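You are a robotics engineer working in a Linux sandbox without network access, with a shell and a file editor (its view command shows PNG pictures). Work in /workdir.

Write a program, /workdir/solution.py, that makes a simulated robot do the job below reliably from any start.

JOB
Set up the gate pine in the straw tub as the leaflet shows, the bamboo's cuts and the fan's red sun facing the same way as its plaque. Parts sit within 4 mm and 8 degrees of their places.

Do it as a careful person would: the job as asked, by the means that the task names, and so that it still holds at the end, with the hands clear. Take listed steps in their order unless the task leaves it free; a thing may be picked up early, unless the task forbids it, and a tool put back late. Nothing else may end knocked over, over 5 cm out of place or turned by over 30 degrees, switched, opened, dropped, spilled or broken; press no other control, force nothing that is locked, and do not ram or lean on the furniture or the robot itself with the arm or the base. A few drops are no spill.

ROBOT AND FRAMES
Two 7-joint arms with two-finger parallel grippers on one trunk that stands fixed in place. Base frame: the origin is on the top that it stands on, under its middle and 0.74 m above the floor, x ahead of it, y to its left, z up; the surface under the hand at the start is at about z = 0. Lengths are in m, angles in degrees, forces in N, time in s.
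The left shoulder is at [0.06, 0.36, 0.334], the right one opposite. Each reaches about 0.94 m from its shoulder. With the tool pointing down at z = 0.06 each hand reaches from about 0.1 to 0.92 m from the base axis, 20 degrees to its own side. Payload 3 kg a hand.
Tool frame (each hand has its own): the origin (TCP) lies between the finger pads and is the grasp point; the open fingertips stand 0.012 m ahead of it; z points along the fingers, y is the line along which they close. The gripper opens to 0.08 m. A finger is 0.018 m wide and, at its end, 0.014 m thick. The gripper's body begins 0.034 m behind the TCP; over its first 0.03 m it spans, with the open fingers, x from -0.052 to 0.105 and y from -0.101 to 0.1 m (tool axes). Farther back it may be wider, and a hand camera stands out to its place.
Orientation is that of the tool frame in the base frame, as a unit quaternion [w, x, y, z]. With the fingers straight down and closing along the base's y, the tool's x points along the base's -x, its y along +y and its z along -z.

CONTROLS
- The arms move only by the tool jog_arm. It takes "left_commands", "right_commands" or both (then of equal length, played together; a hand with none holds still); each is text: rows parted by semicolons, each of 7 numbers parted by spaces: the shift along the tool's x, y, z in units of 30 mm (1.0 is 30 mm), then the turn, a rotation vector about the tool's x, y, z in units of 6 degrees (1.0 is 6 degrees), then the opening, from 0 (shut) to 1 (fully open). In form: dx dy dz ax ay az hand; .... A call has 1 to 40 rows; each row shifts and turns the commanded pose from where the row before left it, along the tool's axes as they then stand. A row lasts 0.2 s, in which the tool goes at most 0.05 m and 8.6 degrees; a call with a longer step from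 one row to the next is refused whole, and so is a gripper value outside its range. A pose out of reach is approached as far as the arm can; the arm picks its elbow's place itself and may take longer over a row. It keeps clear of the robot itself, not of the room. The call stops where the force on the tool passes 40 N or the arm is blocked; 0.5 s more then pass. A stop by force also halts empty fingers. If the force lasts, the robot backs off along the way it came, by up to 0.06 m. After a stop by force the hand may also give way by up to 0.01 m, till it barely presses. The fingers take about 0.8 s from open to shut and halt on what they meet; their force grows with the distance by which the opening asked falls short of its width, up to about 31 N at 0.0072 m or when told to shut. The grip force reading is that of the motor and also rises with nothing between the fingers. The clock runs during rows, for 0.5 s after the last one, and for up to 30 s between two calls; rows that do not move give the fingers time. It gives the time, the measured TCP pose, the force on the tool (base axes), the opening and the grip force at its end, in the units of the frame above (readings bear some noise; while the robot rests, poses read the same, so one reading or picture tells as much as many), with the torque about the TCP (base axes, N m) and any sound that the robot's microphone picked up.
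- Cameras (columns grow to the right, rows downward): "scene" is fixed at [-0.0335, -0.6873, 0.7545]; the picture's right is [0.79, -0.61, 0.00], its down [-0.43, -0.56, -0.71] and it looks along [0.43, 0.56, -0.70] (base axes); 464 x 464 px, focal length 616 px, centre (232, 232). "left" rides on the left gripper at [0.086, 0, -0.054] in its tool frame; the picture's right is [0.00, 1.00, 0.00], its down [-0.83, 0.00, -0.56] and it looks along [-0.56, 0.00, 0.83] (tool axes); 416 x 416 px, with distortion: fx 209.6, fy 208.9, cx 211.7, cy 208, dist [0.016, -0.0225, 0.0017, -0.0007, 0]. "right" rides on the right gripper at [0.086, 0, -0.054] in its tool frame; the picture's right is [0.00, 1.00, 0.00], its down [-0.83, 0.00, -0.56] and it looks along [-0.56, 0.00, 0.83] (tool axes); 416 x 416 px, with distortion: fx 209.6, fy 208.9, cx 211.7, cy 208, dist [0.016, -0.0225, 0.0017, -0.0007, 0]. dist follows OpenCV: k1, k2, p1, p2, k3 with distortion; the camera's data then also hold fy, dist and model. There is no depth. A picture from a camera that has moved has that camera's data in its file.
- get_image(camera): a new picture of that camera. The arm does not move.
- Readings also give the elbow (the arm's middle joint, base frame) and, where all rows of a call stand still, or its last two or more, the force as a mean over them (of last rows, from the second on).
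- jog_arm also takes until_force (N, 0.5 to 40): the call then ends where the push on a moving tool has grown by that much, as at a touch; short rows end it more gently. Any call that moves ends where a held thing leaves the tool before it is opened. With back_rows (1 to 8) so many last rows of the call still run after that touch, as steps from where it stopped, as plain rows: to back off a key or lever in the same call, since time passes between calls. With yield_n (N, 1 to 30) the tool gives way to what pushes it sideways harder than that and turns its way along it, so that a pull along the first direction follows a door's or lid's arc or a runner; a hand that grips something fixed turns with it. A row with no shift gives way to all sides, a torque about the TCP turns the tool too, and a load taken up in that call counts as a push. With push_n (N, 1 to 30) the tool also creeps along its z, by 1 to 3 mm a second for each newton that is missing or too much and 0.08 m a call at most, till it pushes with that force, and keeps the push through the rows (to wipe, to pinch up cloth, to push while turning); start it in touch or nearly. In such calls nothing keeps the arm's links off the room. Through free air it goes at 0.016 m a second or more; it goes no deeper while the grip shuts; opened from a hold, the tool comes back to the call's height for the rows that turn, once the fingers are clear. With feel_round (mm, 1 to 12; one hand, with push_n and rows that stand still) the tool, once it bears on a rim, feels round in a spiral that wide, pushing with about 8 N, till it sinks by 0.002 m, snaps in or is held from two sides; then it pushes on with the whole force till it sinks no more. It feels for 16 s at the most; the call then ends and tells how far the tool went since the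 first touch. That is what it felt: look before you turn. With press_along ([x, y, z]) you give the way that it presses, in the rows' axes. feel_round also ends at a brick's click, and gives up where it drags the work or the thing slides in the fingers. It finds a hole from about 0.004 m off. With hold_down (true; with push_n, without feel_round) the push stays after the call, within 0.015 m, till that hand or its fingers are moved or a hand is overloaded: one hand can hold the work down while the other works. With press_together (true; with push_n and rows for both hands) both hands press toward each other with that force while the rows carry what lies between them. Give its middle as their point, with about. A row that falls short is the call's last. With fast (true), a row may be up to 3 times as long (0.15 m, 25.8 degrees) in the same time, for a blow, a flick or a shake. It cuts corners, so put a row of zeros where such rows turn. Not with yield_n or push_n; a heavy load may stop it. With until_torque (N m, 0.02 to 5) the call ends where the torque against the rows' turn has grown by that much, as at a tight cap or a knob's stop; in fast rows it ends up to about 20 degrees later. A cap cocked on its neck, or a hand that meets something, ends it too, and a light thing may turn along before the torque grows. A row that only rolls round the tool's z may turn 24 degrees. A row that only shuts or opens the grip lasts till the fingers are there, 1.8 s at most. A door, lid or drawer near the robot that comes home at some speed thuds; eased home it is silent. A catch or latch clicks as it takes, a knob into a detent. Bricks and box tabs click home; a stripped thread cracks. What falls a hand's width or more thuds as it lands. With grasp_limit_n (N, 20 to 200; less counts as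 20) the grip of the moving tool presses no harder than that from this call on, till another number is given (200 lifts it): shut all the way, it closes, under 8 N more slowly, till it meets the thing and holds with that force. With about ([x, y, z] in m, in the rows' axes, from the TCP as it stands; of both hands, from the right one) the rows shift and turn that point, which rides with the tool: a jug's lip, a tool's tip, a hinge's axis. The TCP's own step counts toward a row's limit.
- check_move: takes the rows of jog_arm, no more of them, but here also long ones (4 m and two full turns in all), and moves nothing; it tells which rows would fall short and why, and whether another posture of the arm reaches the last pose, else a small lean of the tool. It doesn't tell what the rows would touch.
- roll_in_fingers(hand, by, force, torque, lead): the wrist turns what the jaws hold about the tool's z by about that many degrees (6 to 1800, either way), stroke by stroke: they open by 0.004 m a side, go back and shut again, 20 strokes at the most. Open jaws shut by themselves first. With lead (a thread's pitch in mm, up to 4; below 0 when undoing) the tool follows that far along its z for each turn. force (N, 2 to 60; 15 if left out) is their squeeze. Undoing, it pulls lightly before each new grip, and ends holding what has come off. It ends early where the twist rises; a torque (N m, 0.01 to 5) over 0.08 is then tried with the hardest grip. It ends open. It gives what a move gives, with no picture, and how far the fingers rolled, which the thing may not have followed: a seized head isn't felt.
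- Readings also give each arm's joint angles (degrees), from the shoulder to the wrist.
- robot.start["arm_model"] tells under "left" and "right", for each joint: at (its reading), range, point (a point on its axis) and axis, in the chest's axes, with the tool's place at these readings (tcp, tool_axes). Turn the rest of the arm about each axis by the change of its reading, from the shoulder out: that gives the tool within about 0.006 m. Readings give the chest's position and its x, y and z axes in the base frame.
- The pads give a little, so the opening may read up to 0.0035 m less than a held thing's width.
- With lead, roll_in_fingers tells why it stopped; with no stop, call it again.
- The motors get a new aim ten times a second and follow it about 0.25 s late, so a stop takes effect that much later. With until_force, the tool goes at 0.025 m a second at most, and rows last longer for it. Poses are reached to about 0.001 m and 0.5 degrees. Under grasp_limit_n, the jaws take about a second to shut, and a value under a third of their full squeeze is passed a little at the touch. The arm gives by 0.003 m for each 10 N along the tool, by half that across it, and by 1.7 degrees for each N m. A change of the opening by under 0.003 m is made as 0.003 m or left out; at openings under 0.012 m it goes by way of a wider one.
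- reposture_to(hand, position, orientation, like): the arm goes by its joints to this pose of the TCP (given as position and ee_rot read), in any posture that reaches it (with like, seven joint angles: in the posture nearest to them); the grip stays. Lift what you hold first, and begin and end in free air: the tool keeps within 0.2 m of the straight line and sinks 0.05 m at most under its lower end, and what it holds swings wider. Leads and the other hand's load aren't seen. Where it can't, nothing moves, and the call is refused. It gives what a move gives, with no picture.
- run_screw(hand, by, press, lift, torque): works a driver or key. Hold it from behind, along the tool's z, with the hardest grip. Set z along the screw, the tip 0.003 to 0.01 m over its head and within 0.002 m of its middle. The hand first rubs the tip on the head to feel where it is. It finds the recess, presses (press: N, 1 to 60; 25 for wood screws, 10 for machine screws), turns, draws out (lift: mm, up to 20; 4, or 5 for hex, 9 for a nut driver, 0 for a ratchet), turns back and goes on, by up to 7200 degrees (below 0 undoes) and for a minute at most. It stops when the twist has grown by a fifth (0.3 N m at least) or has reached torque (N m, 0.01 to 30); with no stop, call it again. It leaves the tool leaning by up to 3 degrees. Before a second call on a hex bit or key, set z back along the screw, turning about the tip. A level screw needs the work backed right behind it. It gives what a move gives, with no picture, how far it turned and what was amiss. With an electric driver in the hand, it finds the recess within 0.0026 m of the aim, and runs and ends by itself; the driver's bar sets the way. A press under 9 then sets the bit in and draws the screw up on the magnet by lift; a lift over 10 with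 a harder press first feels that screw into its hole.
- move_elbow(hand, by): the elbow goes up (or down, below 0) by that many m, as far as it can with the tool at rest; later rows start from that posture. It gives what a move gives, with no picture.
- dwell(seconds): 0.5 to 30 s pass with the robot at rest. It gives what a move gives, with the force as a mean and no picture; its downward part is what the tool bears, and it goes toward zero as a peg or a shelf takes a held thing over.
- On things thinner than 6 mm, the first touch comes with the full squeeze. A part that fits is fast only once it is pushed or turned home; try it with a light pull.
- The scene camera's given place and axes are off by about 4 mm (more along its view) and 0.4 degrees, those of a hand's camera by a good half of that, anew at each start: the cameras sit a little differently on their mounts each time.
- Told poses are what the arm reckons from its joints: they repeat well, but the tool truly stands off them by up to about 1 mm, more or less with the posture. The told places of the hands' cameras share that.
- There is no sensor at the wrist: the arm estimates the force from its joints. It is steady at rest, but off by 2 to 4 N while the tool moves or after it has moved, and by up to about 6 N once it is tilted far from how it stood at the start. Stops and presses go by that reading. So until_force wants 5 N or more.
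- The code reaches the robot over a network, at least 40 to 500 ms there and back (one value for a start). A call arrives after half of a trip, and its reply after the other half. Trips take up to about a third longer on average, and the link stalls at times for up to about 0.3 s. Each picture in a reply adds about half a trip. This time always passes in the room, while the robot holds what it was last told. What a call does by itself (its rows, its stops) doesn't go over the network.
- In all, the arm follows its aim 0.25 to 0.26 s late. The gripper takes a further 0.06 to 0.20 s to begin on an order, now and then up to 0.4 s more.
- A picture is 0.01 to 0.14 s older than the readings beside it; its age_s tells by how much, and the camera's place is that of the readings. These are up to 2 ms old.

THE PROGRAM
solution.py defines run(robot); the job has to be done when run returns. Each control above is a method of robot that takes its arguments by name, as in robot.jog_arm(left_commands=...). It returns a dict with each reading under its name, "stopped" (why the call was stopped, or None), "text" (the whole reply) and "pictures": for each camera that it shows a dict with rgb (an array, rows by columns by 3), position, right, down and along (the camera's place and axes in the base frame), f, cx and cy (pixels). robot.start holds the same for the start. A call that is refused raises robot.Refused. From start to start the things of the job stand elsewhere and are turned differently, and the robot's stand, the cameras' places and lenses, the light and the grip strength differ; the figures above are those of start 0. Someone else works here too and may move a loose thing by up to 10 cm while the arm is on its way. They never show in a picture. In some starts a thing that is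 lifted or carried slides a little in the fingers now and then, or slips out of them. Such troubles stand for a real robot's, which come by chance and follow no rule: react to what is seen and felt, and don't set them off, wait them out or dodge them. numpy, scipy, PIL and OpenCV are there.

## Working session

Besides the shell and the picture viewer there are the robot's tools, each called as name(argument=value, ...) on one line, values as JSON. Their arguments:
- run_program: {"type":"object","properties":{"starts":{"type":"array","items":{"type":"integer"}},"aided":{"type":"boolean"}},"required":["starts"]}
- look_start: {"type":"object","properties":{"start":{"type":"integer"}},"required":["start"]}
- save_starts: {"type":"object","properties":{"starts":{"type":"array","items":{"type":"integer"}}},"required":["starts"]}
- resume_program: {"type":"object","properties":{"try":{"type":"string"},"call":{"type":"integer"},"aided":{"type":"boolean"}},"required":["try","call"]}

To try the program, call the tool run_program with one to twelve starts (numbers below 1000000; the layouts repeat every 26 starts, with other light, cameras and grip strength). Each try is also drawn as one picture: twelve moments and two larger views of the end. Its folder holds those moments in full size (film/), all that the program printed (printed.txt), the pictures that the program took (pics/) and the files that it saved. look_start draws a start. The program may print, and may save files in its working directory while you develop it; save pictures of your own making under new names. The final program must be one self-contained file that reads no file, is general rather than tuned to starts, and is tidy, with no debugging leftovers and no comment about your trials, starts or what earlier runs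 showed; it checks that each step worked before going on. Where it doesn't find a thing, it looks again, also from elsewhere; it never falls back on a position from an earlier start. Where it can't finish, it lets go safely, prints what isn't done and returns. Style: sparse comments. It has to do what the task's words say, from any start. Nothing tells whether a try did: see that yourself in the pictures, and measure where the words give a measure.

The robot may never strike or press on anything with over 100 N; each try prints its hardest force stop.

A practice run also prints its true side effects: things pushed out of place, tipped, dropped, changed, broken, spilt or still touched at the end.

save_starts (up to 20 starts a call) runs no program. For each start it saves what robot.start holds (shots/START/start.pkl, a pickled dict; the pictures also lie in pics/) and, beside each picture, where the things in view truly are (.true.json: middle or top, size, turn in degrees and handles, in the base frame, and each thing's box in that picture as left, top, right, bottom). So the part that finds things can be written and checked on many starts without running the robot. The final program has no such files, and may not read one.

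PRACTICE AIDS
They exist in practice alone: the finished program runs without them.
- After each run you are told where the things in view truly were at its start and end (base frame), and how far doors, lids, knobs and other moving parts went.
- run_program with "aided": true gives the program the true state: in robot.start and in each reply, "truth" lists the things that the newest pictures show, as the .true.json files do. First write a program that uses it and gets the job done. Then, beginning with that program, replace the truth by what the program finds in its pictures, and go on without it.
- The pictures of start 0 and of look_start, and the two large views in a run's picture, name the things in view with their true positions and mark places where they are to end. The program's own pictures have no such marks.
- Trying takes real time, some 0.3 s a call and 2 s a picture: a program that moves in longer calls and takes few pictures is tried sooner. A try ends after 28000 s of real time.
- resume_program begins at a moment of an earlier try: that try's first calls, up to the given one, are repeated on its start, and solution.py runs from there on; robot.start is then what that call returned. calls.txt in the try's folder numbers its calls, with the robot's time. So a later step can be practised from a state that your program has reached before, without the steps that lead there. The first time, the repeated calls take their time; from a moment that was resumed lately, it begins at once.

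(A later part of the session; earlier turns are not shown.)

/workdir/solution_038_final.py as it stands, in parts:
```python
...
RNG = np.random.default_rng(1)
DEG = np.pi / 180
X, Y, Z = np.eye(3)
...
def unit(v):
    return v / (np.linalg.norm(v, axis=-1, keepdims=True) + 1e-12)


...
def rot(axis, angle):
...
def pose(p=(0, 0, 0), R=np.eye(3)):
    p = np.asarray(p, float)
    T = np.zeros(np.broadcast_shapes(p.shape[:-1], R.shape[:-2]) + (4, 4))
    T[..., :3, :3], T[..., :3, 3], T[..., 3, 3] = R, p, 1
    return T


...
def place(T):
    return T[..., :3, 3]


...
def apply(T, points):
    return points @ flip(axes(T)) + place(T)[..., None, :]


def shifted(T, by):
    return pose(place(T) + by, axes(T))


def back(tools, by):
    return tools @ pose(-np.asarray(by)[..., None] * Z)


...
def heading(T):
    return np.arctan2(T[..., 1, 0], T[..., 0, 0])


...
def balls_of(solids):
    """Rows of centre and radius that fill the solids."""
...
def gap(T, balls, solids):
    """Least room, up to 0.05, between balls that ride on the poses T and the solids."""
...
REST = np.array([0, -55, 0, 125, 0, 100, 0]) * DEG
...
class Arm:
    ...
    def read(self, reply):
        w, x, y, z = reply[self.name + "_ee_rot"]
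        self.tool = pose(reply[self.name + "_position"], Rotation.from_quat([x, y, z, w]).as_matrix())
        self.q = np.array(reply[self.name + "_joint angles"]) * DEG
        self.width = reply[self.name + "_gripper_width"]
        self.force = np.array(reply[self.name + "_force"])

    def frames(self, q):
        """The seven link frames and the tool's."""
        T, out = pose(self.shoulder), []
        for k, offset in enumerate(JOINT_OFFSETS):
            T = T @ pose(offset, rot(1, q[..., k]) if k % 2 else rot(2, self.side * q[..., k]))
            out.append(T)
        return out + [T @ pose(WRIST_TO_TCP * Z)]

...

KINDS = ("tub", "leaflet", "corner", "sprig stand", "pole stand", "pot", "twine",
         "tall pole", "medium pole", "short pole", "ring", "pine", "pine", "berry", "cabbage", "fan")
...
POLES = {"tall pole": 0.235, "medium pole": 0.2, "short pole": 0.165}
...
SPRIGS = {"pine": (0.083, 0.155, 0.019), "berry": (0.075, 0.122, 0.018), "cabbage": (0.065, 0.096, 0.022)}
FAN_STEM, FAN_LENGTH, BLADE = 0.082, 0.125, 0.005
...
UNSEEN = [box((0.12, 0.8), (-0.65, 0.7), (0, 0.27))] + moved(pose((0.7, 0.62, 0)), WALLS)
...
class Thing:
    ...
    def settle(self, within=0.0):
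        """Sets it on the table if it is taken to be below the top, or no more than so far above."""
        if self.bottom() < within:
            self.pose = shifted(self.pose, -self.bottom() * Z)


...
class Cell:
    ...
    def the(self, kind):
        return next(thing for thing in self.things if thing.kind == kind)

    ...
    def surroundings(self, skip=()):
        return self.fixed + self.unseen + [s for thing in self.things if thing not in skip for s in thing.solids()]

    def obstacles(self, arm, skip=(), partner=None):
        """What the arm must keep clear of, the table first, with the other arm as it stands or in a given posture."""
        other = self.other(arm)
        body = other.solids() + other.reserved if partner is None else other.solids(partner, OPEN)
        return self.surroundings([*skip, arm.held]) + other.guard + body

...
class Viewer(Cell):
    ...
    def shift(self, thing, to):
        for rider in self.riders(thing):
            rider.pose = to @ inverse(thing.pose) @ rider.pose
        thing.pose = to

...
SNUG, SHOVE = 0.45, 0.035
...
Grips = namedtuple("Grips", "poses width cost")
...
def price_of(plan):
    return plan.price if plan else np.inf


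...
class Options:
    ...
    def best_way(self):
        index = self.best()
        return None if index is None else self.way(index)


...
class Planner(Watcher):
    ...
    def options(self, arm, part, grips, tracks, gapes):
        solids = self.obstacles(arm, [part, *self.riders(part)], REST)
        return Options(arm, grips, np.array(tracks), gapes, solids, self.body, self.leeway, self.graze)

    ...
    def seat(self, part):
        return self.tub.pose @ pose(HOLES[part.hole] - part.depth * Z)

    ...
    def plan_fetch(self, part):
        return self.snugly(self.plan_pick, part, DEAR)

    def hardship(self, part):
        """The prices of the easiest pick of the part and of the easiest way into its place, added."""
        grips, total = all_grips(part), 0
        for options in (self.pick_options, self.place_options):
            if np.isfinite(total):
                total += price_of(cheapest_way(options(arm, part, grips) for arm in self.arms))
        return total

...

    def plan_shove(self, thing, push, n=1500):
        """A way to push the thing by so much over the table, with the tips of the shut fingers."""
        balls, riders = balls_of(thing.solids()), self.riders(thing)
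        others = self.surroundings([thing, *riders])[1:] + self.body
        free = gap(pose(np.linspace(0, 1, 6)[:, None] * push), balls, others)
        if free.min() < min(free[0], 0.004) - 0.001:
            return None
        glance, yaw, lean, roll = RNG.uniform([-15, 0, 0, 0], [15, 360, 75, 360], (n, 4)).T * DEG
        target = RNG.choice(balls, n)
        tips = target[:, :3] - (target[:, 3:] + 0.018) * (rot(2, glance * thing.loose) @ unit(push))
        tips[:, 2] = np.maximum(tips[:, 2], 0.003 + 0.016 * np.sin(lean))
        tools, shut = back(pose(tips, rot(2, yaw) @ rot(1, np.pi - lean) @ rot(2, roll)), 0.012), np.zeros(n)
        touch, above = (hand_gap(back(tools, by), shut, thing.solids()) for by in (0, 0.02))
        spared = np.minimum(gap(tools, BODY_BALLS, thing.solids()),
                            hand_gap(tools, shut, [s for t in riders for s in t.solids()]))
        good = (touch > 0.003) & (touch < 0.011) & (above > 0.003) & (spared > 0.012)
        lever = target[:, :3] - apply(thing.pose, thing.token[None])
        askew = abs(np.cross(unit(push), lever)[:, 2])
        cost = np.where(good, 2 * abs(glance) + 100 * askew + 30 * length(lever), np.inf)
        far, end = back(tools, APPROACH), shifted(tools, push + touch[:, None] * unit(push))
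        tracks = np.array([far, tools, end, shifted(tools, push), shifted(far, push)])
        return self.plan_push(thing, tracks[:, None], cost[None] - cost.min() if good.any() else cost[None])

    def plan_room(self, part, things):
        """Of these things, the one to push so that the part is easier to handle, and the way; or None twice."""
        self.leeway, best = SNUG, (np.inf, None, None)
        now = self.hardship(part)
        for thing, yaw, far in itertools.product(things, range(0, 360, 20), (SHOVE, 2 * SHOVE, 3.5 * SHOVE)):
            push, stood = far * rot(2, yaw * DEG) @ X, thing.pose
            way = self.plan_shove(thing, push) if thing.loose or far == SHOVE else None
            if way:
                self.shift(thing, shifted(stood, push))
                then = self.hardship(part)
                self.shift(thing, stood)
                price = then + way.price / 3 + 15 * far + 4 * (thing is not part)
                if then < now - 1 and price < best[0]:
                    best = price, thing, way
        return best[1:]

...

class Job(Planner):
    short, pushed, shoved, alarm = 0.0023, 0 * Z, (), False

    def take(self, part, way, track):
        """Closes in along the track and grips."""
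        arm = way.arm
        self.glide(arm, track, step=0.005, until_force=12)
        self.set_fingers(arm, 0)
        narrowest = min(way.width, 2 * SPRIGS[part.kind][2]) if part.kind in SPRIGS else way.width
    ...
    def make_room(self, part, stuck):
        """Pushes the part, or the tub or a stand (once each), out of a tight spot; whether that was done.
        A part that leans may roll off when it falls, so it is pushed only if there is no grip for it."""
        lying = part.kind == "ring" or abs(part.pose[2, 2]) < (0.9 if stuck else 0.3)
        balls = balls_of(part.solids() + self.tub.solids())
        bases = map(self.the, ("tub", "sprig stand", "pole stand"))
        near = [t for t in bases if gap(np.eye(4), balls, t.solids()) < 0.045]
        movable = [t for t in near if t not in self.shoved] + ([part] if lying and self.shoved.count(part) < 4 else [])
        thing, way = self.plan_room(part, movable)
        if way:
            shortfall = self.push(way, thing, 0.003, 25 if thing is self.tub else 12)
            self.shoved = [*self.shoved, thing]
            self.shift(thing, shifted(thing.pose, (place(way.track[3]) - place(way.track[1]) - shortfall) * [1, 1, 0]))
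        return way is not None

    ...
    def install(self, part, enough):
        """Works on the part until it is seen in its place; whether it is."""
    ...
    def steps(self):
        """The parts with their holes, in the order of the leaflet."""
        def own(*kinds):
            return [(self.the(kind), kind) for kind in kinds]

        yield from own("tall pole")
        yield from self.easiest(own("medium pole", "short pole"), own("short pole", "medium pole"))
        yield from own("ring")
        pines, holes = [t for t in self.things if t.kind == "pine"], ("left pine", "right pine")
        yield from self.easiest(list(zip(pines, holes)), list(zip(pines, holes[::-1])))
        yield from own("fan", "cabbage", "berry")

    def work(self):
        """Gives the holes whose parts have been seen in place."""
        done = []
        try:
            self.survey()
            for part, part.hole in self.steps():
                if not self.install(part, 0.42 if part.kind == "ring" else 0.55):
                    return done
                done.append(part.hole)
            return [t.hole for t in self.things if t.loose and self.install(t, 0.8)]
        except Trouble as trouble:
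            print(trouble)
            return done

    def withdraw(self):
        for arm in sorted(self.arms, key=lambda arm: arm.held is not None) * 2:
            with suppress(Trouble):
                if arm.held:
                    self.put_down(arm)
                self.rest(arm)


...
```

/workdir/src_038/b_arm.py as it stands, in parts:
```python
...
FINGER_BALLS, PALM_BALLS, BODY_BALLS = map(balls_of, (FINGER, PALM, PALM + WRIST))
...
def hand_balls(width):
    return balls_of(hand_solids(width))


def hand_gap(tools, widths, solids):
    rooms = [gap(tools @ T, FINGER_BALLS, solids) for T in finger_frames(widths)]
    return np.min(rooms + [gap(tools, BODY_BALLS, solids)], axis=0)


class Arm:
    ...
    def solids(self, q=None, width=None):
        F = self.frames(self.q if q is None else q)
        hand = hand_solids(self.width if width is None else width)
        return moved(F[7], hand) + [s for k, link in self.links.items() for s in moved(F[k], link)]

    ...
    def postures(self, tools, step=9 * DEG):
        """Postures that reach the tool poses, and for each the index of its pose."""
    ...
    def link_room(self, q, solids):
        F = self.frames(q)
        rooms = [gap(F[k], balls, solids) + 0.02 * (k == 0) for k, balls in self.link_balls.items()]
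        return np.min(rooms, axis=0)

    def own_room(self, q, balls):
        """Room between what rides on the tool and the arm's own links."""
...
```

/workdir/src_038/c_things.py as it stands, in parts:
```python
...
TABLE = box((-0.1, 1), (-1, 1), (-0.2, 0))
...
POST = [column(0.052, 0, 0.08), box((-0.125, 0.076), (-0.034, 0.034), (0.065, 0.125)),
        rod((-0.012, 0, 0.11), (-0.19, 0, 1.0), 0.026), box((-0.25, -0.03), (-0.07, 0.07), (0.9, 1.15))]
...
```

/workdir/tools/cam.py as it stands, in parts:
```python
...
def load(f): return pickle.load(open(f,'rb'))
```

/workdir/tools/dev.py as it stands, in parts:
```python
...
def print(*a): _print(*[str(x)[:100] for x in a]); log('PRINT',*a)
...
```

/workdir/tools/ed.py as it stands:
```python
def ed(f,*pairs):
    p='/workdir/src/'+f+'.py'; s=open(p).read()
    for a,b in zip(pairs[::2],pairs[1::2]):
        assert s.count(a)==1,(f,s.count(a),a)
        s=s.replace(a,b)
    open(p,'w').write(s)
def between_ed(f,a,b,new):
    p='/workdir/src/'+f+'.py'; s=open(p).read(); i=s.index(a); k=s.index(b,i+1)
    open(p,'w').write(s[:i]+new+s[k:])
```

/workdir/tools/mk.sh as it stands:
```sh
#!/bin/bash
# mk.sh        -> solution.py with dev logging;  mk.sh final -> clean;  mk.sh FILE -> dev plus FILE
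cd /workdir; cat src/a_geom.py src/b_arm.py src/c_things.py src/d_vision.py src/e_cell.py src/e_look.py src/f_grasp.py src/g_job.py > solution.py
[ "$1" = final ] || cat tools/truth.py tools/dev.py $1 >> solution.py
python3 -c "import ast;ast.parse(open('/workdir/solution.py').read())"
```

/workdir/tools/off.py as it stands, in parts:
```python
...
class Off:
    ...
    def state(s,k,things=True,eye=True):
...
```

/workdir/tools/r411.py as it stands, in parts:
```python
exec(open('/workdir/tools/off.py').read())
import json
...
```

```bash
cd /workdir; cat > /tmp/m.py <<'EOF'
import numpy as np
# tub xy,yaw ; tall, medium, short (x,y,yaw); ring xy; fan yaw
D={424:((.38,.006,108),(.357,-.001,108),(.392,-.007,110),(.383,.024,108),(.378,.005),108),
425:((.337,.18,-92),(.362,.178,-93),(.33,.196,-92),(.328,.162,-92),(.339,.179),-91),
426:((.415,.067,-1),(.415,.092,0),(.398,.06,-1),(.433,.059,-1),(.416,.069),-1),
428:((.347,-.01,-90),(.371,-.009,-90),(.338,.008,-89),(.34,-.027,-89),(.349,-.01),-89),
429:((.38,.01,-95),(.405,.007,-95),(.374,.028,-97),(.37,-.007,-99),(.384,.01),-96),
430:((.38,.099,95),(.355,.097,95),(.389,.083,95),(.387,.116,95),(.377,.099),96),
431:((.386,.111,6),(.383,.136,11),(.37,.102,5),(.403,.105,5),(.384,.115),6),
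432:((.347,-.11,-90),(.372,-.111,-90),(.34,-.093,-90),(.339,-.128,-90),(.349,-.109),-90),
433:((.381,-.023,5),(.378,.002,5),(.364,-.032,7),(.398,-.029,6),(.381,-.02),5),
434:((.181,-.036,84),(.157,-.033,84),(.187,-.055,88),(.19,-.02,84),(.18,-.036),84),
435:((.384,.011,93),(.359,.01,94),(.393,-.005,92),(.392,.028,94),(.383,.011),93)}
for k,(t,a,b,c,r,f) in D.items():
    y=np.radians(t[2]); ax=np.array(t[:2])+0.003*np.array([-np.sin(y),np.cos(y)])
    print(k,'ring off axis %.1f mm'%(1000*np.hypot(*(ax-r))),'worst yaw',max(abs(v-t[2]) for v in(a[2],b[2],c[2],f)))
EOF
python3 /tmp/m.py; awk '{print $1,$2,$3,$4}' runs/038_start427/calls.txt | cut -c1-70 | sed -n '470,683p' | awk 'NR%4==0' | head -60; sed -n 1,82p src/e_cell.py
```

```text
424 ring off axis 0.9 mm worst yaw 2
425 ring off axis 1.3 mm worst yaw 1
426 ring off axis 1.4 mm worst yaw 1
428 ring off axis 1.0 mm worst yaw 1
429 ring off axis 1.0 mm worst yaw 4
430 ring off axis 0.3 mm worst yaw 1
431 ring off axis 2.0 mm worst yaw 5
432 ring off axis 1.4 mm worst yaw 0
433 ring off axis 0.3 mm worst yaw 2
434 ring off axis 2.0 mm worst yaw 4
435 ring off axis 2.0 mm worst yaw 1
473 1083.9 s get_image
477 1093.7 s reposture_to
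481 1108.7 s reposture_to
485 1115.0 s reposture_to
489 1119.8 s jog_arm
493 1127.7 s reposture_to
497 1136.1 s reposture_to
501 1142.6 s reposture_to
505 1147.7 s get_image
509 1156.7 s reposture_to
513 1181.5 s reposture_to
517 1186.5 s get_image
521 1195.9 s reposture_to
525 1204.8 s reposture_to
529 1210.9 s reposture_to
533 1218.0 s reposture_to
537 1241.4 s jog_arm
541 1246.8 s reposture_to
545 1281.5 s jog_arm
549 1290.0 s reposture_to
553 1296.2 s jog_arm
557 1301.6 s reposture_to
561 1336.3 s jog_arm
565 1344.8 s reposture_to
569 1351.1 s jog_arm
573 1356.5 s reposture_to
577 1391.3 s jog_arm
581 1400.0 s reposture_to
585 1405.7 s get_image
589 1411.0 s get_image
593 1418.8 s get_image
597 1427.0 s reposture_to
601 1435.3 s reposture_to
605 1444.8 s reposture_to
609 1449.4 s reposture_to
613 1484.8 s jog_arm
617 1494.5 s reposture_to
621 1499.1 s reposture_to
625 1534.5 s jog_arm
629 1544.3 s reposture_to
633 1548.9 s reposture_to
637 1584.3 s jog_arm
641 1595.3 s reposture_to
645 1600.6 s reposture_to
649 1636.8 s jog_arm
653 1644.5 s reposture_to
657 1658.4 s jog_arm
661 1668.2 s reposture_to
665 1677.6 s jog_arm
669 1687.8 s reposture_to
673 1694.6 s reposture_to
677 1700.7 s reposture_to
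681 1735.7 s jog_arm
# ---------------------------------------------------------------- moving

class Cell:
    """The robot, what it knows of the table, and safe moves among those things."""

    def __init__(self, robot):
        self.robot = robot
        self.left, self.right = self.arms = [Arm(name, robot.start) for name in ("left", "right")]
        self.things = [Thing(kind) for kind in KINDS]
        self.tub = self.the("tub")
        scene = robot.start["pictures"]["scene"]["position"]
        self.fixed = [TABLE, rod(scene - 0.03 * Z, scene + 0.08 * Z, 0.05)] + POST
        self.body = POST + self.left.base + self.right.base
        self.unseen = UNSEEN

    def the(self, kind):
        return next(thing for thing in self.things if thing.kind == kind)

    def other(self, arm):
        return self.right if arm is self.left else self.left

    def holder(self, part):
        return next((arm for arm in self.arms if arm.held is part), None)

    def surroundings(self, skip=()):
        return self.fixed + self.unseen + [s for thing in self.things if thing not in skip for s in thing.solids()]

    def obstacles(self, arm, skip=(), partner=None):
        """What the arm must keep clear of, the table first, with the other arm as it stands or in a given posture."""
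        other = self.other(arm)
        body = other.solids() + other.reserved if partner is None else other.solids(partner, OPEN)
        return self.surroundings([*skip, arm.held]) + other.guard + body

    def carried(self, arm):
        """The balls of the hand and of what it holds."""
        held = moved(inverse(arm.grip), arm.held.shape) if arm.held else []
        return balls_of(hand_solids(arm.width) + held)

    def note(self, reply):
        for arm in self.arms:
            arm.read(reply)
            if arm.held:
                arm.held.pose = arm.tool @ inverse(arm.grip)
        for arm in self.arms:
            if arm.held and arm.width < EMPTY:
                part, arm.held = arm.held, None
                part.lost = True
                part.settle(np.inf)
                raise Trouble(f"the {part.kind} slipped out of the {arm.name} hand")
        return reply["stopped"]

    def play(self, arm, rows, **options):
        text = ";".join(" ".join(f"{v:.4f}" for v in [*row, arm.opening]) for row in rows)
        try:
            return self.note(self.robot.jog_arm(**{arm.name + "_commands": text}, **options))
        except self.robot.Refused as refusal:
            raise Trouble(f"the {arm.name} arm refused a move: {refusal}")

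    def jog(self, arm, tools, step=0.015, turn=4 * DEG, **options):
        """Straight moves through the tool poses; gives the reason if the arm was stopped."""
        rows, last = [], arm.tool
        for goal in tools:
            for T in between(last, goal, step, turn):
                D = inverse(last) @ T
                rows.append([*place(D) / 0.03, *to_vector(axes(D)) / (6 * DEG)])
                last = T
        for k in range(0, len(rows), 40):
            stopped = self.play(arm, rows[k:k + 40], **options)
            if stopped:
                return stopped
        return None

    def glide(self, arm, tools, **options):
        """A jog that has to get there."""
        stopped = self.jog(arm, tools, **options)
        if length(place(arm.tool) - place(tools[-1])) > 0.004:
            arm.failed.append(arm.q)
            raise Trouble(f"the {arm.name} arm did not get through: {stopped or 'out of reach'}")

    def set_fingers(self, arm, width):
        arm.opening = float(np.clip(width / OPEN, 0, 1))
        self.play(arm, np.zeros((2, 6)))
```

```bash
cd /workdir; cat > /tmp/t2.py <<'EOF'
exec(open('/workdir/tools/off.py').read())
import time,sys
o=Off('037_start407'); j=o.state(136)
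for a in j.arms:
    a.q=REST.copy(); a.tool=a.frames(REST)[7]; a.held=None
def put(kind,xy,yaw): 
    t=j.the(kind); t.pose=pose((*xy,0),rot(2,yaw*DEG)); t.lost=False; return t
print({t.kind:(place(t.pose).round(3).tolist(),round(heading(t.pose)/DEG)) for t in j.things if t.pose is not None and not t.loose})
j.tub.lost=False
j.shift(j.tub,pose((0.362,0.016,0),rot(2,-87*DEG)))
put('pole stand',(0.424,0.234),-111); put('sprig stand',(0.347,-0.285),-79)
j.the('leaflet').pose=shifted(j.the('leaflet').pose,np.array([0,0.013-j.the('leaflet').pose[1,3],0]))
fan,berry,cab=j.the('fan'),j.the('berry'),j.the('cabbage')
cab.lost=True; cab.pose=None
fan.pose=pose((0.064,0.056,0.004),rot(0,-90*DEG))@pose(-FAN_LENGTH/2*Z); fan.settle(0.01); fan.hole='fan'; fan.lost=False
w=SPRIGS['berry'][1]
berry.pose=pose((0.132,0.006,0.018),rot(2,143*DEG)@rot(0,80*DEG))@pose(-w/2*Z); berry.settle(0.02); berry.lost=False
print('berry ends',place(berry.pose),apply(berry.pose,w*Z[None]),'fan ends',place(fan.pose),apply(fan.pose,FAN_LENGTH*Z[None]))
for with_berry in (True,False):
    if not with_berry: berry.lost=True; berry.pose=None
    t0=time.time(); way=j.plan_fetch(fan); print(with_berry,'fetch',price_of(way),time.time()-t0)
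    j.leeway=SNUG
    for far in (SHOVE,2*SHOVE,3.5*SHOVE):
        row=[]
        for yaw in range(0,360,20):
            push=far*rot(2,yaw*DEG)@X
            way=j.plan_shove(fan,push)
            if way:
                stood=fan.pose; fan.pose=shifted(stood,push); h=j.hardship(fan); fan.pose=stood
                row.append((yaw,round(way.price,1),round(h,1)))
        print(far,row,round(time.time()-t0))
EOF
timeout 400 python3 /tmp/t2.py
```

```text
{'tub': ([0.38, -0.021, 0.0], 5), 'leaflet': ([0.605, -0.012, 0.0], -91), 'corner': ([0.75, 0.687, 0.0], 0), 'sprig stand': ([0.279, -0.257, -0.0], -88), 'pole stand': ([0.317, 0.199, -0.0], 101), 'pot': ([0.614, 0.531, 0.0], 100), 'twine': ([0.605, -0.506, -0.0], -101)}
berry ends [ 0.095847   -0.04197665  0.00439223] [[0.168153   0.05397665 0.02557731]] fan ends [ 0.064  -0.0065  0.005 ] [[0.064  0.1185 0.005 ]]
True fetch inf 19.051392316818237
0.035 [] 20
0.07 [] 20
0.12250000000000001 [] 20
False fetch inf 19.40481948852539
0.035 [] 20
0.07 [] 20
0.12250000000000001 [] 20
```

```bash
cd /workdir; grep -n "^POST" -A6 src/*.py; grep -n "guard" src/b_arm.py; grep -n "^def hand_solids" -A22 src/*.py; grep -n "^def hand_gap" -A14 src/*.py; grep -n "BLADE\|FAN_" src/c_things.py; sed -i '/^for with_berry/,$d' /tmp/t2.py; cat > /tmp/t3.py <<'EOF'
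exec(open('/tmp/t2.py').read())
j.leeway=SNUG
self=j; thing=fan; n=1500
for pyaw in (0,20,40,60,80,100):
        push=0.07*rot(2,pyaw*DEG)@X
        balls, riders = balls_of(thing.solids()), self.riders(thing)
        others = self.surroundings([thing, *riders])[1:] + self.body
        free = gap(pose(np.linspace(0, 1, 6)[:, None] * push), balls, others)
        glance, yaw, lean, roll = RNG.uniform([-15, 0, 0, 0], [15, 360, 75, 360], (n, 4)).T * DEG
        target = RNG.choice(balls, n)
        tips = target[:, :3] - (target[:, 3:] + 0.018) * (rot(2, glance * thing.loose) @ unit(push))
        tips[:, 2] = np.maximum(tips[:, 2], 0.003 + 0.016 * np.sin(lean))
        tools, shut = back(pose(tips, rot(2, yaw) @ rot(1, np.pi - lean) @ rot(2, roll)), 0.012), np.zeros(n)
        touch, above = (hand_gap(back(tools, by), shut, thing.solids()) for by in (0, 0.02))
        spared = gap(tools, BODY_BALLS, thing.solids())
        good = (touch > 0.003) & (touch < 0.011) & (above > 0.003) & (spared > 0.012)
        post=hand_gap(tools,shut,POST); tab=hand_gap(tools,shut,[TABLE])
        ok=good&(post>0.004)&(tab>0.0002)
        print(pyaw,free.round(3),'good',good.sum(),'table',(good&(tab>0.0002)).sum(),'clear',ok.sum(),'best post',post[ok].max(initial=0).round(3))
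        for arm in j.arms:
            q,idx=arm.postures(tools[ok],20*DEG)
            if len(q): print('   ',arm.name,len(set(idx)),'link room',arm.link_room(q,j.obstacles(arm,[fan],REST)).max().round(3),'own',arm.own_room(q,hand_balls(0.014)).max().round(3))
EOF
timeout 200 python3 /tmp/t3.py
```

```text
src/c_things.py:28:POST = [column(0.052, 0, 0.08), box((-0.125, 0.076), (-0.034, 0.034), (0.065, 0.125)),
src/c_things.py-29-        rod((-0.012, 0, 0.11), (-0.19, 0, 1.0), 0.026), box((-0.25, -0.03), (-0.07, 0.07), (0.9, 1.15))]
src/c_things.py-30-UNSEEN = [box((0.12, 0.8), (-0.65, 0.7), (0, 0.27))] + moved(pose((0.7, 0.62, 0)), WALLS)
src/c_things.py-31-
src/c_things.py-32-
src/c_things.py-33-def solids_of(kind):
src/c_things.py-34-    if kind in POLES:
58:        self.guard = self.base + moved(foot, [column(0.098, 0, 0.14)])  # the robot keeps the hands out of this
src/b_arm.py:23:def hand_solids(width):
src/b_arm.py-24-    return [s for T in finger_frames(width) for s in moved(T, FINGER)] + PALM + WRIST
src/b_arm.py-25-
src/b_arm.py-26-
src/b_arm.py-27-def hand_balls(width):
src/b_arm.py-28-    return balls_of(hand_solids(width))
src/b_arm.py-29-
src/b_arm.py-30-
src/b_arm.py-31-def hand_gap(tools, widths, solids):
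src/b_arm.py-32-    rooms = [gap(tools @ T, FINGER_BALLS, solids) for T in finger_frames(widths)]
src/b_arm.py-33-    return np.min(rooms + [gap(tools, BODY_BALLS, solids)], axis=0)
src/b_arm.py-34-
src/b_arm.py-35-
src/b_arm.py-36-class Arm:
src/b_arm.py-37-    """Kinematics, shape and last known state of one arm."""
src/b_arm.py-38-
src/b_arm.py-39-    def __init__(self, name, start):
src/b_arm.py-40-        model = start["arm_model"][name]
src/b_arm.py-41-        self.name = name
src/b_arm.py-42-        self.side = side = 1 if name == "right" else -1
src/b_arm.py-43-        self.shoulder = np.array(start["chest position"]) + model["point"][0]
src/b_arm.py-44-        self.limits = np.array(model["range"]).T * DEG
src/b_arm.py-45-        self.links = {
src/b_arm.py:31:def hand_gap(tools, widths, solids):
src/b_arm.py-32-    rooms = [gap(tools @ T, FINGER_BALLS, solids) for T in finger_frames(widths)]
src/b_arm.py-33-    return np.min(rooms + [gap(tools, BODY_BALLS, solids)], axis=0)
src/b_arm.py-34-
src/b_arm.py-35-
src/b_arm.py-36-class Arm:
src/b_arm.py-37-    """Kinematics, shape and last known state of one arm."""
src/b_arm.py-38-
src/b_arm.py-39-    def __init__(self, name, start):
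src/b_arm.py-40-        model = start["arm_model"][name]
src/b_arm.py-41-        self.name = name
src/b_arm.py-42-        self.side = side = 1 if name == "right" else -1
src/b_arm.py-43-        self.shoulder = np.array(start["chest position"]) + model["point"][0]
src/b_arm.py-44-        self.limits = np.array(model["range"]).T * DEG
src/b_arm.py-45-        self.links = {
13:FAN_STEM, FAN_LENGTH, BLADE = 0.082, 0.125, 0.005
42:    return {"fan": [column(STEM_RADIUS, 0, FAN_STEM + 0.005),
43:                    box((-0.016, 0.016), (-0.002, 0.002), (FAN_STEM + 0.005, FAN_LENGTH)),
44:                    box((-0.03, 0.03), (-0.002, 0.002), (FAN_STEM + 0.018, FAN_LENGTH - 0.003))],
66:        self.stem = SPRIGS[kind][0] if kind in SPRIGS else FAN_STEM if kind == "fan" else np.inf
{'tub': ([0.38, -0.021, 0.0], 5), 'leaflet': ([0.605, -0.012, 0.0], -91), 'corner': ([0.75, 0.687, 0.0], 0), 'sprig stand': ([0.279, -0.257, -0.0], -88), 'pole stand': ([0.317, 0.199, -0.0], 101), 'pot': ([0.614, 0.531, 0.0], 100), 'twine': ([0.605, -0.506, -0.0], -101)}
berry ends [ 0.095847   -0.04197665  0.00439223] [[0.168153   0.05397665 0.02557731]] fan ends [ 0.064  -0.0065  0.005 ] [[0.064  0.1185 0.005 ]]
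0 [ 0.007  0.012 -0.002 -0.007 -0.007 -0.01 ] good 214 table 101 clear 12 best post 0.05
    left 8 link room 0.018 own 0.05
    right 12 link room 0.026 own 0.05
20 [ 0.007  0.013 -0.    -0.007 -0.007 -0.01 ] good 215 table 114 clear 8 best post 0.039
    left 4 link room 0.029 own 0.045
    right 8 link room 0.022 own 0.05
40 [ 0.007  0.015  0.005 -0.006 -0.007 -0.007] good 172 table 68 clear 4 best post 0.02
    left 3 link room 0.012 own 0.034
    right 4 link room 0.021 own 0.05
60 [ 0.007  0.015  0.012  0.005 -0.002 -0.007] good 157 table 70 clear 2 best post 0.014
    left 1 link room 0.01 own 0.046
    right 2 link room 0.017 own 0.05
80 [0.007 0.01  0.016 0.019 0.016 0.014] good 126 table 51 clear 1 best post 0.009
    left 1 link room -0.062 own 0.05
    right 1 link room -0.074 own 0.05
100 [0.007 0.006 0.007 0.011 0.018 0.027] good 123 table 52 clear 7 best post 0.05
    left 6 link room -0.015 own 0.05
    right 7 link room 0.01 own 0.05
```

```bash
cd /workdir; cat > /tmp/t4.py <<'EOF'
exec(open('/tmp/t2.py').read())
j.leeway=SNUG
if sys.argv[1]=='0': berry.lost=True; berry.pose=None
t0=time.time()
for far in (SHOVE,2*SHOVE,3.5*SHOVE):
        row=[]
        for yaw in (-20,0,20,40,60,80,100):
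            push=far*rot(2,yaw*DEG)@X
            way=j.plan_shove(fan,push,20000)
            if way:
                stood=fan.pose; fan.pose=shifted(stood,push); h=j.hardship(fan); fan.pose=stood
                row.append((yaw,way.arm.name,round(float(way.price),1),round(float(h),1)))
        print(sys.argv[1],far,row,round(time.time()-t0),flush=True)
EOF
(timeout 200 python3 /tmp/t4.py 0 | tail -3) & (timeout 200 python3 /tmp/t4.py 1 | tail -3); wait
```

```text
1 0.035 [] 8
1 0.07 [] 13
1 0.12250000000000001 [] 19
0 0.035 [] 8
0 0.07 [] 13
0 0.12250000000000001 [] 19
```

```bash
cd /workdir; cat > /tmp/t5.py <<'EOF'
exec(open('/tmp/t2.py').read())
j.leeway=SNUG
berry.lost=True; berry.pose=None
def pp(thing,tracks,cost):
    grips=Grips(tracks[1],np.zeros(cost.shape),cost)
    print(' live',np.isfinite(cost).sum())
    for arm in j.arms:
        op=j.options(arm,thing,grips,tracks,[0]*5)
        a,b=np.isfinite(op.cost).sum(),np.isfinite(op.price).sum()
        w=op.best_way()
        print('  ',arm.name,'cost',a,'price',b,'way',price_of(w))
        live=np.flatnonzero(np.isfinite(cost)); 
        if arm is j.right:
            for s in range(5):
                T=op.tracks[s,live]; z=np.zeros(len(T))
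                g=hand_gap(T,z,op.solids[1:]+arm.base); tb=hand_gap(T,z,op.solids[:1])
                print('     step',s,((g>0.002)&(tb>0.0002)).sum(),(tb>0.0002).sum())
j.plan_push=pp
print(len(j.unseen))
for yaw in (0,20,100):
    print(yaw); j.plan_shove(fan,0.035*rot(2,yaw*DEG)@X,20000)
EOF
timeout 200 python3 /tmp/t5.py | tail -32
```

```text
{'tub': ([0.38, -0.021, 0.0], 5), 'leaflet': ([0.605, -0.012, 0.0], -91), 'corner': ([0.75, 0.687, 0.0], 0), 'sprig stand': ([0.279, -0.257, -0.0], -88), 'pole stand': ([0.317, 0.199, -0.0], 101), 'pot': ([0.614, 0.531, 0.0], 100), 'twine': ([0.605, -0.506, -0.0], -101)}
berry ends [ 0.095847   -0.04197665  0.00439223] [[0.168153   0.05397665 0.02557731]] fan ends [ 0.064  -0.0065  0.005 ] [[0.064  0.1185 0.005 ]]
3
0
20
100
 live 1719
   left cost 0 price 0 way inf
   right cost 0 price 0 way inf
     step 0 37 1318
     step 1 0 621
     step 2 11 621
     step 3 10 621
     step 4 66 1327
```

```bash
cd /workdir; echo "j.unseen=[]" >> /tmp/t2.py; cat > /tmp/t4.py <<'EOF'
exec(open('/tmp/t2.py').read())
if sys.argv[1]=='0': berry.lost=True; berry.pose=None
t0=time.time()
print(sys.argv[1],'fetch',price_of(j.plan_fetch(fan)),flush=True)
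j.leeway=SNUG
for n in (1500,15000):
  for far in (SHOVE,2*SHOVE,3.5*SHOVE):
        row=[]
        for yaw in (-20,0,20,40,60,80,100):
            push=far*rot(2,yaw*DEG)@X
            way=j.plan_shove(fan,push,n)
            if way:
                stood=fan.pose; fan.pose=shifted(stood,push); h=j.hardship(fan); fan.pose=stood
                row.append((yaw,way.arm.name,round(float(way.price),1),round(float(h),1)))
        print(sys.argv[1],n,far,row,round(time.time()-t0),flush=True)
EOF
(timeout 240 python3 /tmp/t4.py 0 > /tmp/o0) & (timeout 240 python3 /tmp/t4.py 1 >/tmp/o1); wait; tail -n +3 /tmp/o0; tail -n +3 /tmp/o1
```

```text
0 fetch inf
0 1500 0.035 [(-20, 'right', 9.7, inf), (0, 'right', 7.3, inf), (20, 'right', 8.3, inf), (80, 'right', 4.8, 6.1), (100, 'right', 2.9, inf)] 129
0 1500 0.07 [(0, 'left', 11.7, inf), (20, 'right', 3.3, 3.9), (80, 'left', 12.1, 3.6), (100, 'right', 2.9, inf)] 168
0 1500 0.12250000000000001 [] 169
0 15000 0.035 [(-20, 'right', 3.3, inf), (0, 'right', 3.5, inf), (20, 'right', 4.1, inf), (40, 'right', 3.4, inf), (60, 'right', 4.2, 6.5), (80, 'right', 3.5, 6.1), (100, 'right', 2.0, inf)] 228
1 fetch inf
1 1500 0.035 [(-20, 'right', 9.7, inf), (0, 'right', 7.3, inf), (20, 'right', 8.3, inf), (100, 'right', 4.9, inf)] 115
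1 1500 0.07 [] 116
1 1500 0.12250000000000001 [(60, 'right', 8.7, 2.3)] 136
1 15000 0.035 [(-20, 'left', 5.0, inf), (0, 'right', 3.9, inf), (20, 'right', 6.5, inf), (40, 'right', 5.6, inf), (80, 'right', 5.3, 6.1), (100, 'right', 5.1, inf)] 173
1 15000 0.07 [(60, 'right', 4.3, 2.4), (80, 'right', 4.7, 3.6), (100, 'right', 3.9, inf)] 225
```

```bash
cd /workdir; cat > /tmp/e2.py <<'EOF'
exec(open('/workdir/tools/ed.py').read())
ed('f_grasp',
'def plan_shove(self, thing, push, n=1500):','def plan_shove(self, thing, push, n):',
'def plan_room(self, part, things):','def plan_room(self, part, things, samples=1500):',
'self.plan_shove(thing, push) if thing.loose','self.plan_shove(thing, push, samples) if thing.loose')
ed('g_job',
'''        thing, way = self.plan_room(part, movable)
''',
'''        thing, way = self.plan_room(part, movable)
        if stuck and not way and part in movable:
            thing, way = self.plan_room(part, [part], 15000)
''',
'''                if not self.install(part, 0.42 if part.kind == "ring" else 0.55):
                    return done
                done.append(part.hole)
''',
'''                if self.install(part, 0.42 if part.kind == "ring" else 0.55):
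                    done.append(part.hole)
                elif part.kind in TRIMMINGS:  # their order is free, so it is tried again at the end
                    self.withdraw()
                else:
                    return done
''',
'''yield from own("fan", "cabbage", "berry")''','''yield from own(*TRIMMINGS)''',
'''class Job(Planner):''','''TRIMMINGS = ("fan", "cabbage", "berry")


class Job(Planner):''')
EOF
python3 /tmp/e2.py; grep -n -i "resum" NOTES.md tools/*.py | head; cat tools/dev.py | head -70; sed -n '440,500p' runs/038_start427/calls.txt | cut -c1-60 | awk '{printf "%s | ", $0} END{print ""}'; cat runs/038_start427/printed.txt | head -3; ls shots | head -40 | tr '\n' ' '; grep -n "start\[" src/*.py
```

```text
# ================================================================ dev only
import pickle, time
LOG=[]; _print=print
class Spy:
    def __init__(s,r): s.r=r; s.start=r.start; s.Refused=r.Refused; s.f=open('spy.txt','w'); s.n=0; s.now=None; s.truth=merge_truth([],r.start.get('truth')); s.t=0
    def __getattr__(s,name):
        def call(**k):
            short={a:(v if not isinstance(v,str) or len(v)<60 else '%d rows'%(v.count(';')+1)) for a,v in k.items() if a not in('position','orientation')}
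            if 'like' in short: short['like']=np.round(short['like']).astype(int).tolist()
            try: r=getattr(s.r,name)(**k)
            except s.Refused as e: s.f.write(f'- {name} {short} REFUSED {e}\n'); raise
            s.n+=1; h=k.get('hand') or ('left' if 'left_commands' in k else 'right')
            if name=='get_image':
                s.pic=r['pictures'][k['camera']]; s.now=r.get('truth'); more='shot %d'%len(LOG)
                for t in s.now or []:
                    o=[x for x in s.truth if x['name']==t['name']]
                    if o and t['name'] in NAMES and NAMES[t['name']]!=STATE['part'] and min(length(np.array(x['centre'])-t['centre']) for x in o)>.004 and (t['name']!='pine sprig' or len(o)>1):
                        s.f.write(f"## MOVED {t['name']} {o[0]['centre']} {o[0]['yaw']} -> {t['centre']} {t['yaw']} {t['tilt']}\n")
                s.truth=merge_truth(s.truth,s.now)
            else:
                s.t=r['time_s']; more=f"t={r['time_s']} p={r[h+'_position']} q={np.round(r[h+'_joint angles']).astype(int).tolist()} w={r[h+'_gripper_width']} F={r[h+'_force']} {r.get('sound') or ''} {(r['stopped'] or '')[:110]}"
                more+=' '.join(str(v)[:120] for a,v in r.items() if 'out of reach' in a or 'sound' in a or 'heard' in a)
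            s.f.write(f'{s.n} {name} {short} {more}\n'+('## FEEL '+str(r['stopped'])[28:90]+'\n' if 'feel_round' in k else '')); s.f.flush(); return r
        return call
SPY=[]; STATE={'part':None,'tag':[]}
def log(*a): SPY[0].f.write('## '+' '.join(map(str,a))+'\n'); SPY[0].f.flush()
def print(*a): _print(*[str(x)[:100] for x in a]); log('PRINT',*a)
def err(t,truth=None):
    e=err_vs(t,truth or SPY[0].now or []) if t.pose is not None else None
    return '?' if e is None else f"e{e[0].round(1).tolist()} t{e[1]:.1f} y{e[2]:.1f}"+(' !!!' if length(e[0])>5 or abs(e[1])>4 or abs(e[2])>4 and t.pose[2,2]>.9 else '')
def wrap_method(name,after=None,before=None):
    f=getattr(Job,name)
    def g(self,*a,**k):
        if before: before(self,*a,**k)
        STATE['tag'].append(name); t=time.process_time()
        try: r=f(self,*a,**k)
        finally: STATE['tag'].pop()
        STATE['cpu']=time.process_time()-t
        if after: after(self,r,*a,**k)
        return r
    setattr(Job,name,g)
def _pre_snap(c,arm): STATE['things']=[(t.kind,t.pose,t.lost,[a.name for a in c.arms if a.held is t],t.hole) for t in c.things]
def _snap(c,shot,arm):
    shot.k=len(LOG); pic=dict(SPY[0].pic); pic['rgb']=cv2.imencode('.png',pic['rgb'])[1]
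    LOG.append(dict(tag='/'.join(STATE['tag']),part=STATE['part'],arm=arm.name,pic=pic,truth=list(SPY[0].truth),now=SPY[0].now,tool={a.name:a.tool for a in c.arms},q={a.name:a.q for a in c.arms},width={a.name:a.width for a in c.arms},eye={a.name:a.eye for a in c.arms},things=STATE['things']))
    for t in shot.news: log('NEWS',t.kind,err(t))
wrap_method('snap',_snap,_pre_snap)
_adjust=adjust
def adjust(*a,**k):
    STATE['doubt']=r=_adjust(*a,**k); return r
def _fit(c,r,part,shots):
    d=np.sqrt(np.diag(STATE['doubt'][0]))
    log('fit',part.kind,[s.k for s in shots],'ok' if r else 'NO','q',[round(float(quality(part,[s])),2) for s in shots],'sd',(d[:3]*1000).round(2).tolist(),round(d[5]/DEG,1),err(part),'tub',err(c.tub) if len(STATE['doubt'])>1 else '')
wrap_method('fit',_fit)
wrap_method('find',lambda c,r,t,shots: log('find',t.kind,'LOST' if t.lost else 'q%.2f'%quality(t,shots),place(t.pose).round(3) if t.kind=='corner' and not t.lost else err(t,SPY[0].truth)))
wrap_method('sort_poles',lambda c,r,shots: log('poles',[err(c.the(k),SPY[0].truth) for k in POLES]))
wrap_method('calibrate',lambda c,r: log('calibrated',err(c.tub),[(place(a.eye)*1000).round(1).tolist() for a in c.arms]))
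def _way(w): return w and f"{w.arm.name} price {w.price:.1f} at {np.round(place(w.grip)*1000).tolist()} lean {np.arccos(np.clip(-w.grip[2,2],-1,1))/DEG:.0f} w{w.width*1000:.0f}"
wrap_method('plan_pick',lambda c,r,p: log('plan_pick',p.kind,p.hole,_way(r),'cpu %.0f'%STATE['cpu']))
wrap_method('plan_place',lambda c,r,a,*t: log('plan_place',_way(r),'again' if t else ''))
wrap_method('plan_handover',lambda c,r,a: log('plan_handover',r and (_way(r.way),round(r.price,1)),'cpu %.0f'%STATE['cpu']))
wrap_method('plan_nudge',lambda c,r,p,sh: log('plan_nudge','short %.1f'%(sh*1000),r and (r.arm.name,round(r.price,1)),((place(p.pose)-place(c.seat(p)))*1000).round(1)))
wrap_method('plan_room',lambda c,r,p,t: log('SHOVE',r[0] and (r[0].kind,r[1].arm.name,round(r[1].price,1),place(r[1].track[1]).round(3),(place(r[1].track[3])-place(r[1].track[1])).round(3))))
wrap_method('snugly',lambda c,r,f,p,d: c.leeway<1 and log('SNUG',getattr(p,'kind',None) or p.name,round(r.price,1)))
wrap_method('gauge',lambda c,r,a: log('gauge %.1f'%(r*1000)))
wrap_method('slippage',lambda c,r,a: log('slippage %.1f'%(r*1000),err(a.held)))
wrap_method('misfit',lambda c,r,p: r<5 and log('misfit',p.kind,'%.2f'%r,(place(inverse(c.seat(p))@p.pose)*1000).round(1),round(heading(inverse(c.seat(p))@p.pose)/DEG,1)))
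def _install(c,p,*a): STATE['part']=p.kind; log('=====',p.kind,p.hole,'t=%.0f'%SPY[0].t)
440 1011.8 s jog_arm | 441 1013.0 s jog_arm | 442 1016.0 s reposture_to | 443 1017.5 s jog_arm | 444 1019.4 s reposture_to | 445 1021.5 s reposture_to | 446 1024.7 s reposture_to | 447 1024.9 s get_image | 448 1028.6 s reposture_to | 449 1030.8 s reposture_to | 450 1032.9 s reposture_to | 451 1033.8 s jog_arm | 452 1034.0 s get_image | 453 1037.1 s jog_arm | 454 1040.7 s reposture_to | 455 1043.1 s reposture_to | 456 1045.3 s reposture_to | 457 1046.2 s jog_arm | 458 1046.3 s get_image | 459 1047.7 s jog_arm | 460 1049.6 s reposture_to | 461 1050.6 s jog_arm | 462 1050.8 s get_image | 463 1066.7 s jog_arm | 464 1067.8 s jog_arm | 465 1069.9 s reposture_to | 466 1071.9 s reposture_to | 467 1074.6 s reposture_to | 468 1075.7 s jog_arm | 469 1075.8 s get_image | 470 1080.0 s jog_arm | 471 1081.5 s jog_arm | 472 1083.8 s jog_arm | 473 1083.9 s get_image | 474 1085.6 s jog_arm | 475 1090.6 s reposture_to | 476 1092.1 s reposture_to | 477 1093.7 s reposture_to | 478 1101.7 s reposture_to | 479 1104.2 s reposture_to | 480 1106.3 s reposture_to | 481 1108.7 s reposture_to | 482 1110.3 s jog_arm | 483 1112.3 s reposture_to | 484 1112.5 s get_image | 485 1115.0 s reposture_to | 486 1117.0 s reposture_to | 487 1118.3 s jog_arm | 488 1118.5 s get_image | 489 1119.8 s jog_arm | 490 1122.2 s reposture_to | 491 1124.4 s reposture_to | 492 1124.6 s get_image | 493 1127.7 s reposture_to | 494 1130.5 s reposture_to | 495 1130.7 s get_image | 496 1133.6 s reposture_to | 497 1136.1 s reposture_to | 498 1138.1 s reposture_to | 499 1138.3 s get_image | 500 1140.6 s reposture_to | 
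the fan slipped out of the right hand
no grip for the fan
no grip for the fan
0 1 10 11 12 13 14 15 16 17 18 19 2 20 21 22 23 24 25 3 4 5 6 7 8 9 src/b_arm.py:40:        model = start["arm_model"][name]
src/b_arm.py:43:        self.shoulder = np.array(start["chest position"]) + model["point"][0]
src/d_vision.py:491:        return length(place(poses) - place(start)) + RING_RADIUS * length(poses[..., :3, 2] - start[:3, 2])
src/d_vision.py:504:    near = np.vstack([start[None], nudged(start, thing.token, change)])
src/e_cell.py:11:        scene = robot.start["pictures"]["scene"]["position"]
```

save_starts(starts=[427])

```text
shots/427: start.pkl, pics/000_scene.true.json, pics/000_right.true.json, pics/000_left.true.json
```

```bash
cd /workdir; sed -i "s/wrap_method('plan_room',lambda c,r,p,t: log('SHOVE',/wrap_method('plan_room',lambda c,r,p,t,*n: log('SHOVE',n,'cpu %.0f'%STATE['cpu'],/" tools/dev.py; tail -22 tools/dev.py | cut -c1-200; python3 - <<'EOF'
import pickle,numpy as np
s=pickle.load(open('/workdir/shots/427/start.pkl','rb'))
def plain(v):
    if isinstance(v,dict): return {k:plain(x) for k,x in v.items()}
    if isinstance(v,(list,tuple)): return [plain(x) for x in v]
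    return v.tolist() if hasattr(v,'tolist') else v
open('/workdir/tools/shim427.py','w').write(f'''
_MODEL={plain(s['arm_model'])!r}
_SCENE={plain(s['pictures']['scene']['position'])!r}
_run0=run
def run(robot):
    robot.start.setdefault('arm_model',_MODEL)
    robot.start.setdefault('chest position',{plain(s['chest position'])!r})
    robot.start.setdefault('pictures',{{}})
    robot.start['pictures'].setdefault('scene',{{'position':_SCENE}})
    _run0(robot)
_survey0=Job.survey
def _survey(self):
    self.tub.pose,self.tub.lost=pose((0.362,0.016,0),rot(2,-87*DEG)),False
    pines=[t for t in self.things if t.kind=='pine']
    for t,h in [(self.the(k),k) for k in (*POLES,'ring')]+list(zip(pines,('left pine','right pine'))):
        t.hole=h; t.pose=self.seat(t); t.lost=False
    self.unseen=UNSEEN[1:]
    _survey0(self)
Job.survey=_survey
Job.steps=lambda self: [(self.the(k),k) for k in TRIMMINGS]
''')
EOF
tools/mk.sh tools/shim427.py
```

```text
wrap_method('calibrate',lambda c,r: log('calibrated',err(c.tub),[(place(a.eye)*1000).round(1).tolist() for a in c.arms]))
def _way(w): return w and f"{w.arm.name} price {w.price:.1f} at {np.round(place(w.grip)*1000).tolist()} lean {np.arccos(np.clip(-w.grip[2,2],-1,1))/DEG:.0f} w{w.width*1000:.0f}"
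wrap_method('plan_pick',lambda c,r,p: log('plan_pick',p.kind,p.hole,_way(r),'cpu %.0f'%STATE['cpu']))
wrap_method('plan_place',lambda c,r,a,*t: log('plan_place',_way(r),'again' if t else ''))
wrap_method('plan_handover',lambda c,r,a: log('plan_handover',r and (_way(r.way),round(r.price,1)),'cpu %.0f'%STATE['cpu']))
wrap_method('plan_nudge',lambda c,r,p,sh: log('plan_nudge','short %.1f'%(sh*1000),r and (r.arm.name,round(r.price,1)),((place(p.pose)-place(c.seat(p)))*1000).round(1)))
wrap_method('plan_room',lambda c,r,p,t,*n: log('SHOVE',n,'cpu %.0f'%STATE['cpu'],r[0] and (r[0].kind,r[1].arm.name,round(r[1].price,1),place(r[1].track[1]).round(3),(place(r[1].track[3])-place(r[1].tr
wrap_method('snugly',lambda c,r,f,p,d: c.leeway<1 and log('SNUG',getattr(p,'kind',None) or p.name,round(r.price,1)))
wrap_method('gauge',lambda c,r,a: log('gauge %.1f'%(r*1000)))
wrap_method('slippage',lambda c,r,a: log('slippage %.1f'%(r*1000),err(a.held)))
wrap_method('misfit',lambda c,r,p: r<5 and log('misfit',p.kind,'%.2f'%r,(place(inverse(c.seat(p))@p.pose)*1000).round(1),round(heading(inverse(c.seat(p))@p.pose)/DEG,1)))
def _install(c,p,*a): STATE['part']=p.kind; log('=====',p.kind,p.hole,'t=%.0f'%SPY[0].t)
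wrap_method('install',None,_install)
wrap_method('within_a_jog',lambda c,r,a,t: r or log('NOJOG'))
for _n in('locate','confirm','insert','hand_over','nudge','put_down','fetch','overview','survey','carry_on'): wrap_method(_n,None,(lambda n:lambda c,*a:n in('insert','hand_over','nudge','put_down','ov
_run=run
def run(robot):
    SPY[:]=[Spy(robot)]; t=time.time()
    try: _run(SPY[0])
    finally:
        log('END real %.0f cpu %.0f pics %d'%(time.time()-t,time.process_time(),len(LOG))); pickle.dump(dict(log=LOG,start=robot.start),open('data.pkl','wb'))
wrap_method('resurvey',None,lambda c: log('PRINT resurvey'))
```

resume_program(try="038_start427", call=495, aided=true)

```text
start 427: the program ran to its end; ended at 2702 s after 588 calls; force stops 0; side effects: none; picture: runs/040_start427/film.png
truly, at the start (base frame, m): straw tub middle [0.359, 0.016, 0.038], turned -87.0 degrees; tall bamboo pole middle [0.424, 0.234, 0.125], turned -76.0 degrees; medium bamboo pole middle [0.404, 0.182, 0.108], turned -151.0 degrees; short bamboo pole middle [0.444, 0.285, 0.09], turned -91.0 degrees; straw rope ring middle [0.168, 0.177, 0.007], turned 125.0 degrees; pine sprig middle [0.459, -0.136, 0.019], turned 115.0 degrees; pine sprig middle [0.161, -0.192, 0.019], turned 167.0 degrees; berry sprig middle [0.132, 0.006, 0.018], turned 143.0 degrees; ornamental cabbage middle [0.414, -0.221, 0.037], turned -94.0 degrees; gold fan middle [0.399, -0.346, 0.069], turned -104.0 degrees; pole stand middle [0.424, 0.234, 0.02], turned -111.0 degrees; leaflet middle [0.654, 0.013, 0.133], turned -92.0 degrees; clay flower pot middle [0.66, 0.53, 0.07], turned -90.0 degrees; sprig stand middle [0.347, -0.285, 0.021], turned -79.0 degrees
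truly, at the end (base frame, m): straw tub middle [0.359, 0.016, 0.038], turned -87.0 degrees; tall bamboo pole middle [0.383, 0.018, 0.147], turned -87.0 degrees; medium bamboo pole middle [0.35, 0.033, 0.13], turned -87.0 degrees; short bamboo pole middle [0.352, -0.001, 0.112], turned -85.0 degrees; straw rope ring middle [0.361, 0.017, 0.082], turned 77.0 degrees; pine sprig middle [0.387, -0.05, 0.108], turned -159.0 degrees; pine sprig middle [0.383, 0.083, 0.108], turned -28.0 degrees; berry sprig middle [0.318, 0.072, 0.091], turned -8.0 degrees; ornamental cabbage middle [0.292, 0.013, 0.078], turned 95.0 degrees; gold fan middle [0.244, 0.012, 0.005], turned 174.0 degrees
no grip for the fan
no grip for the fan
no grip for the fan
no grip for the fan
no grip for the fan
no grip for the fan
no grip for the fan
no grip for the fan
no grip for the fan
no grip for the fan
no grip for the fan
no grip for the fan
no grip for the fan
no grip for the fan
Not done: fan
```

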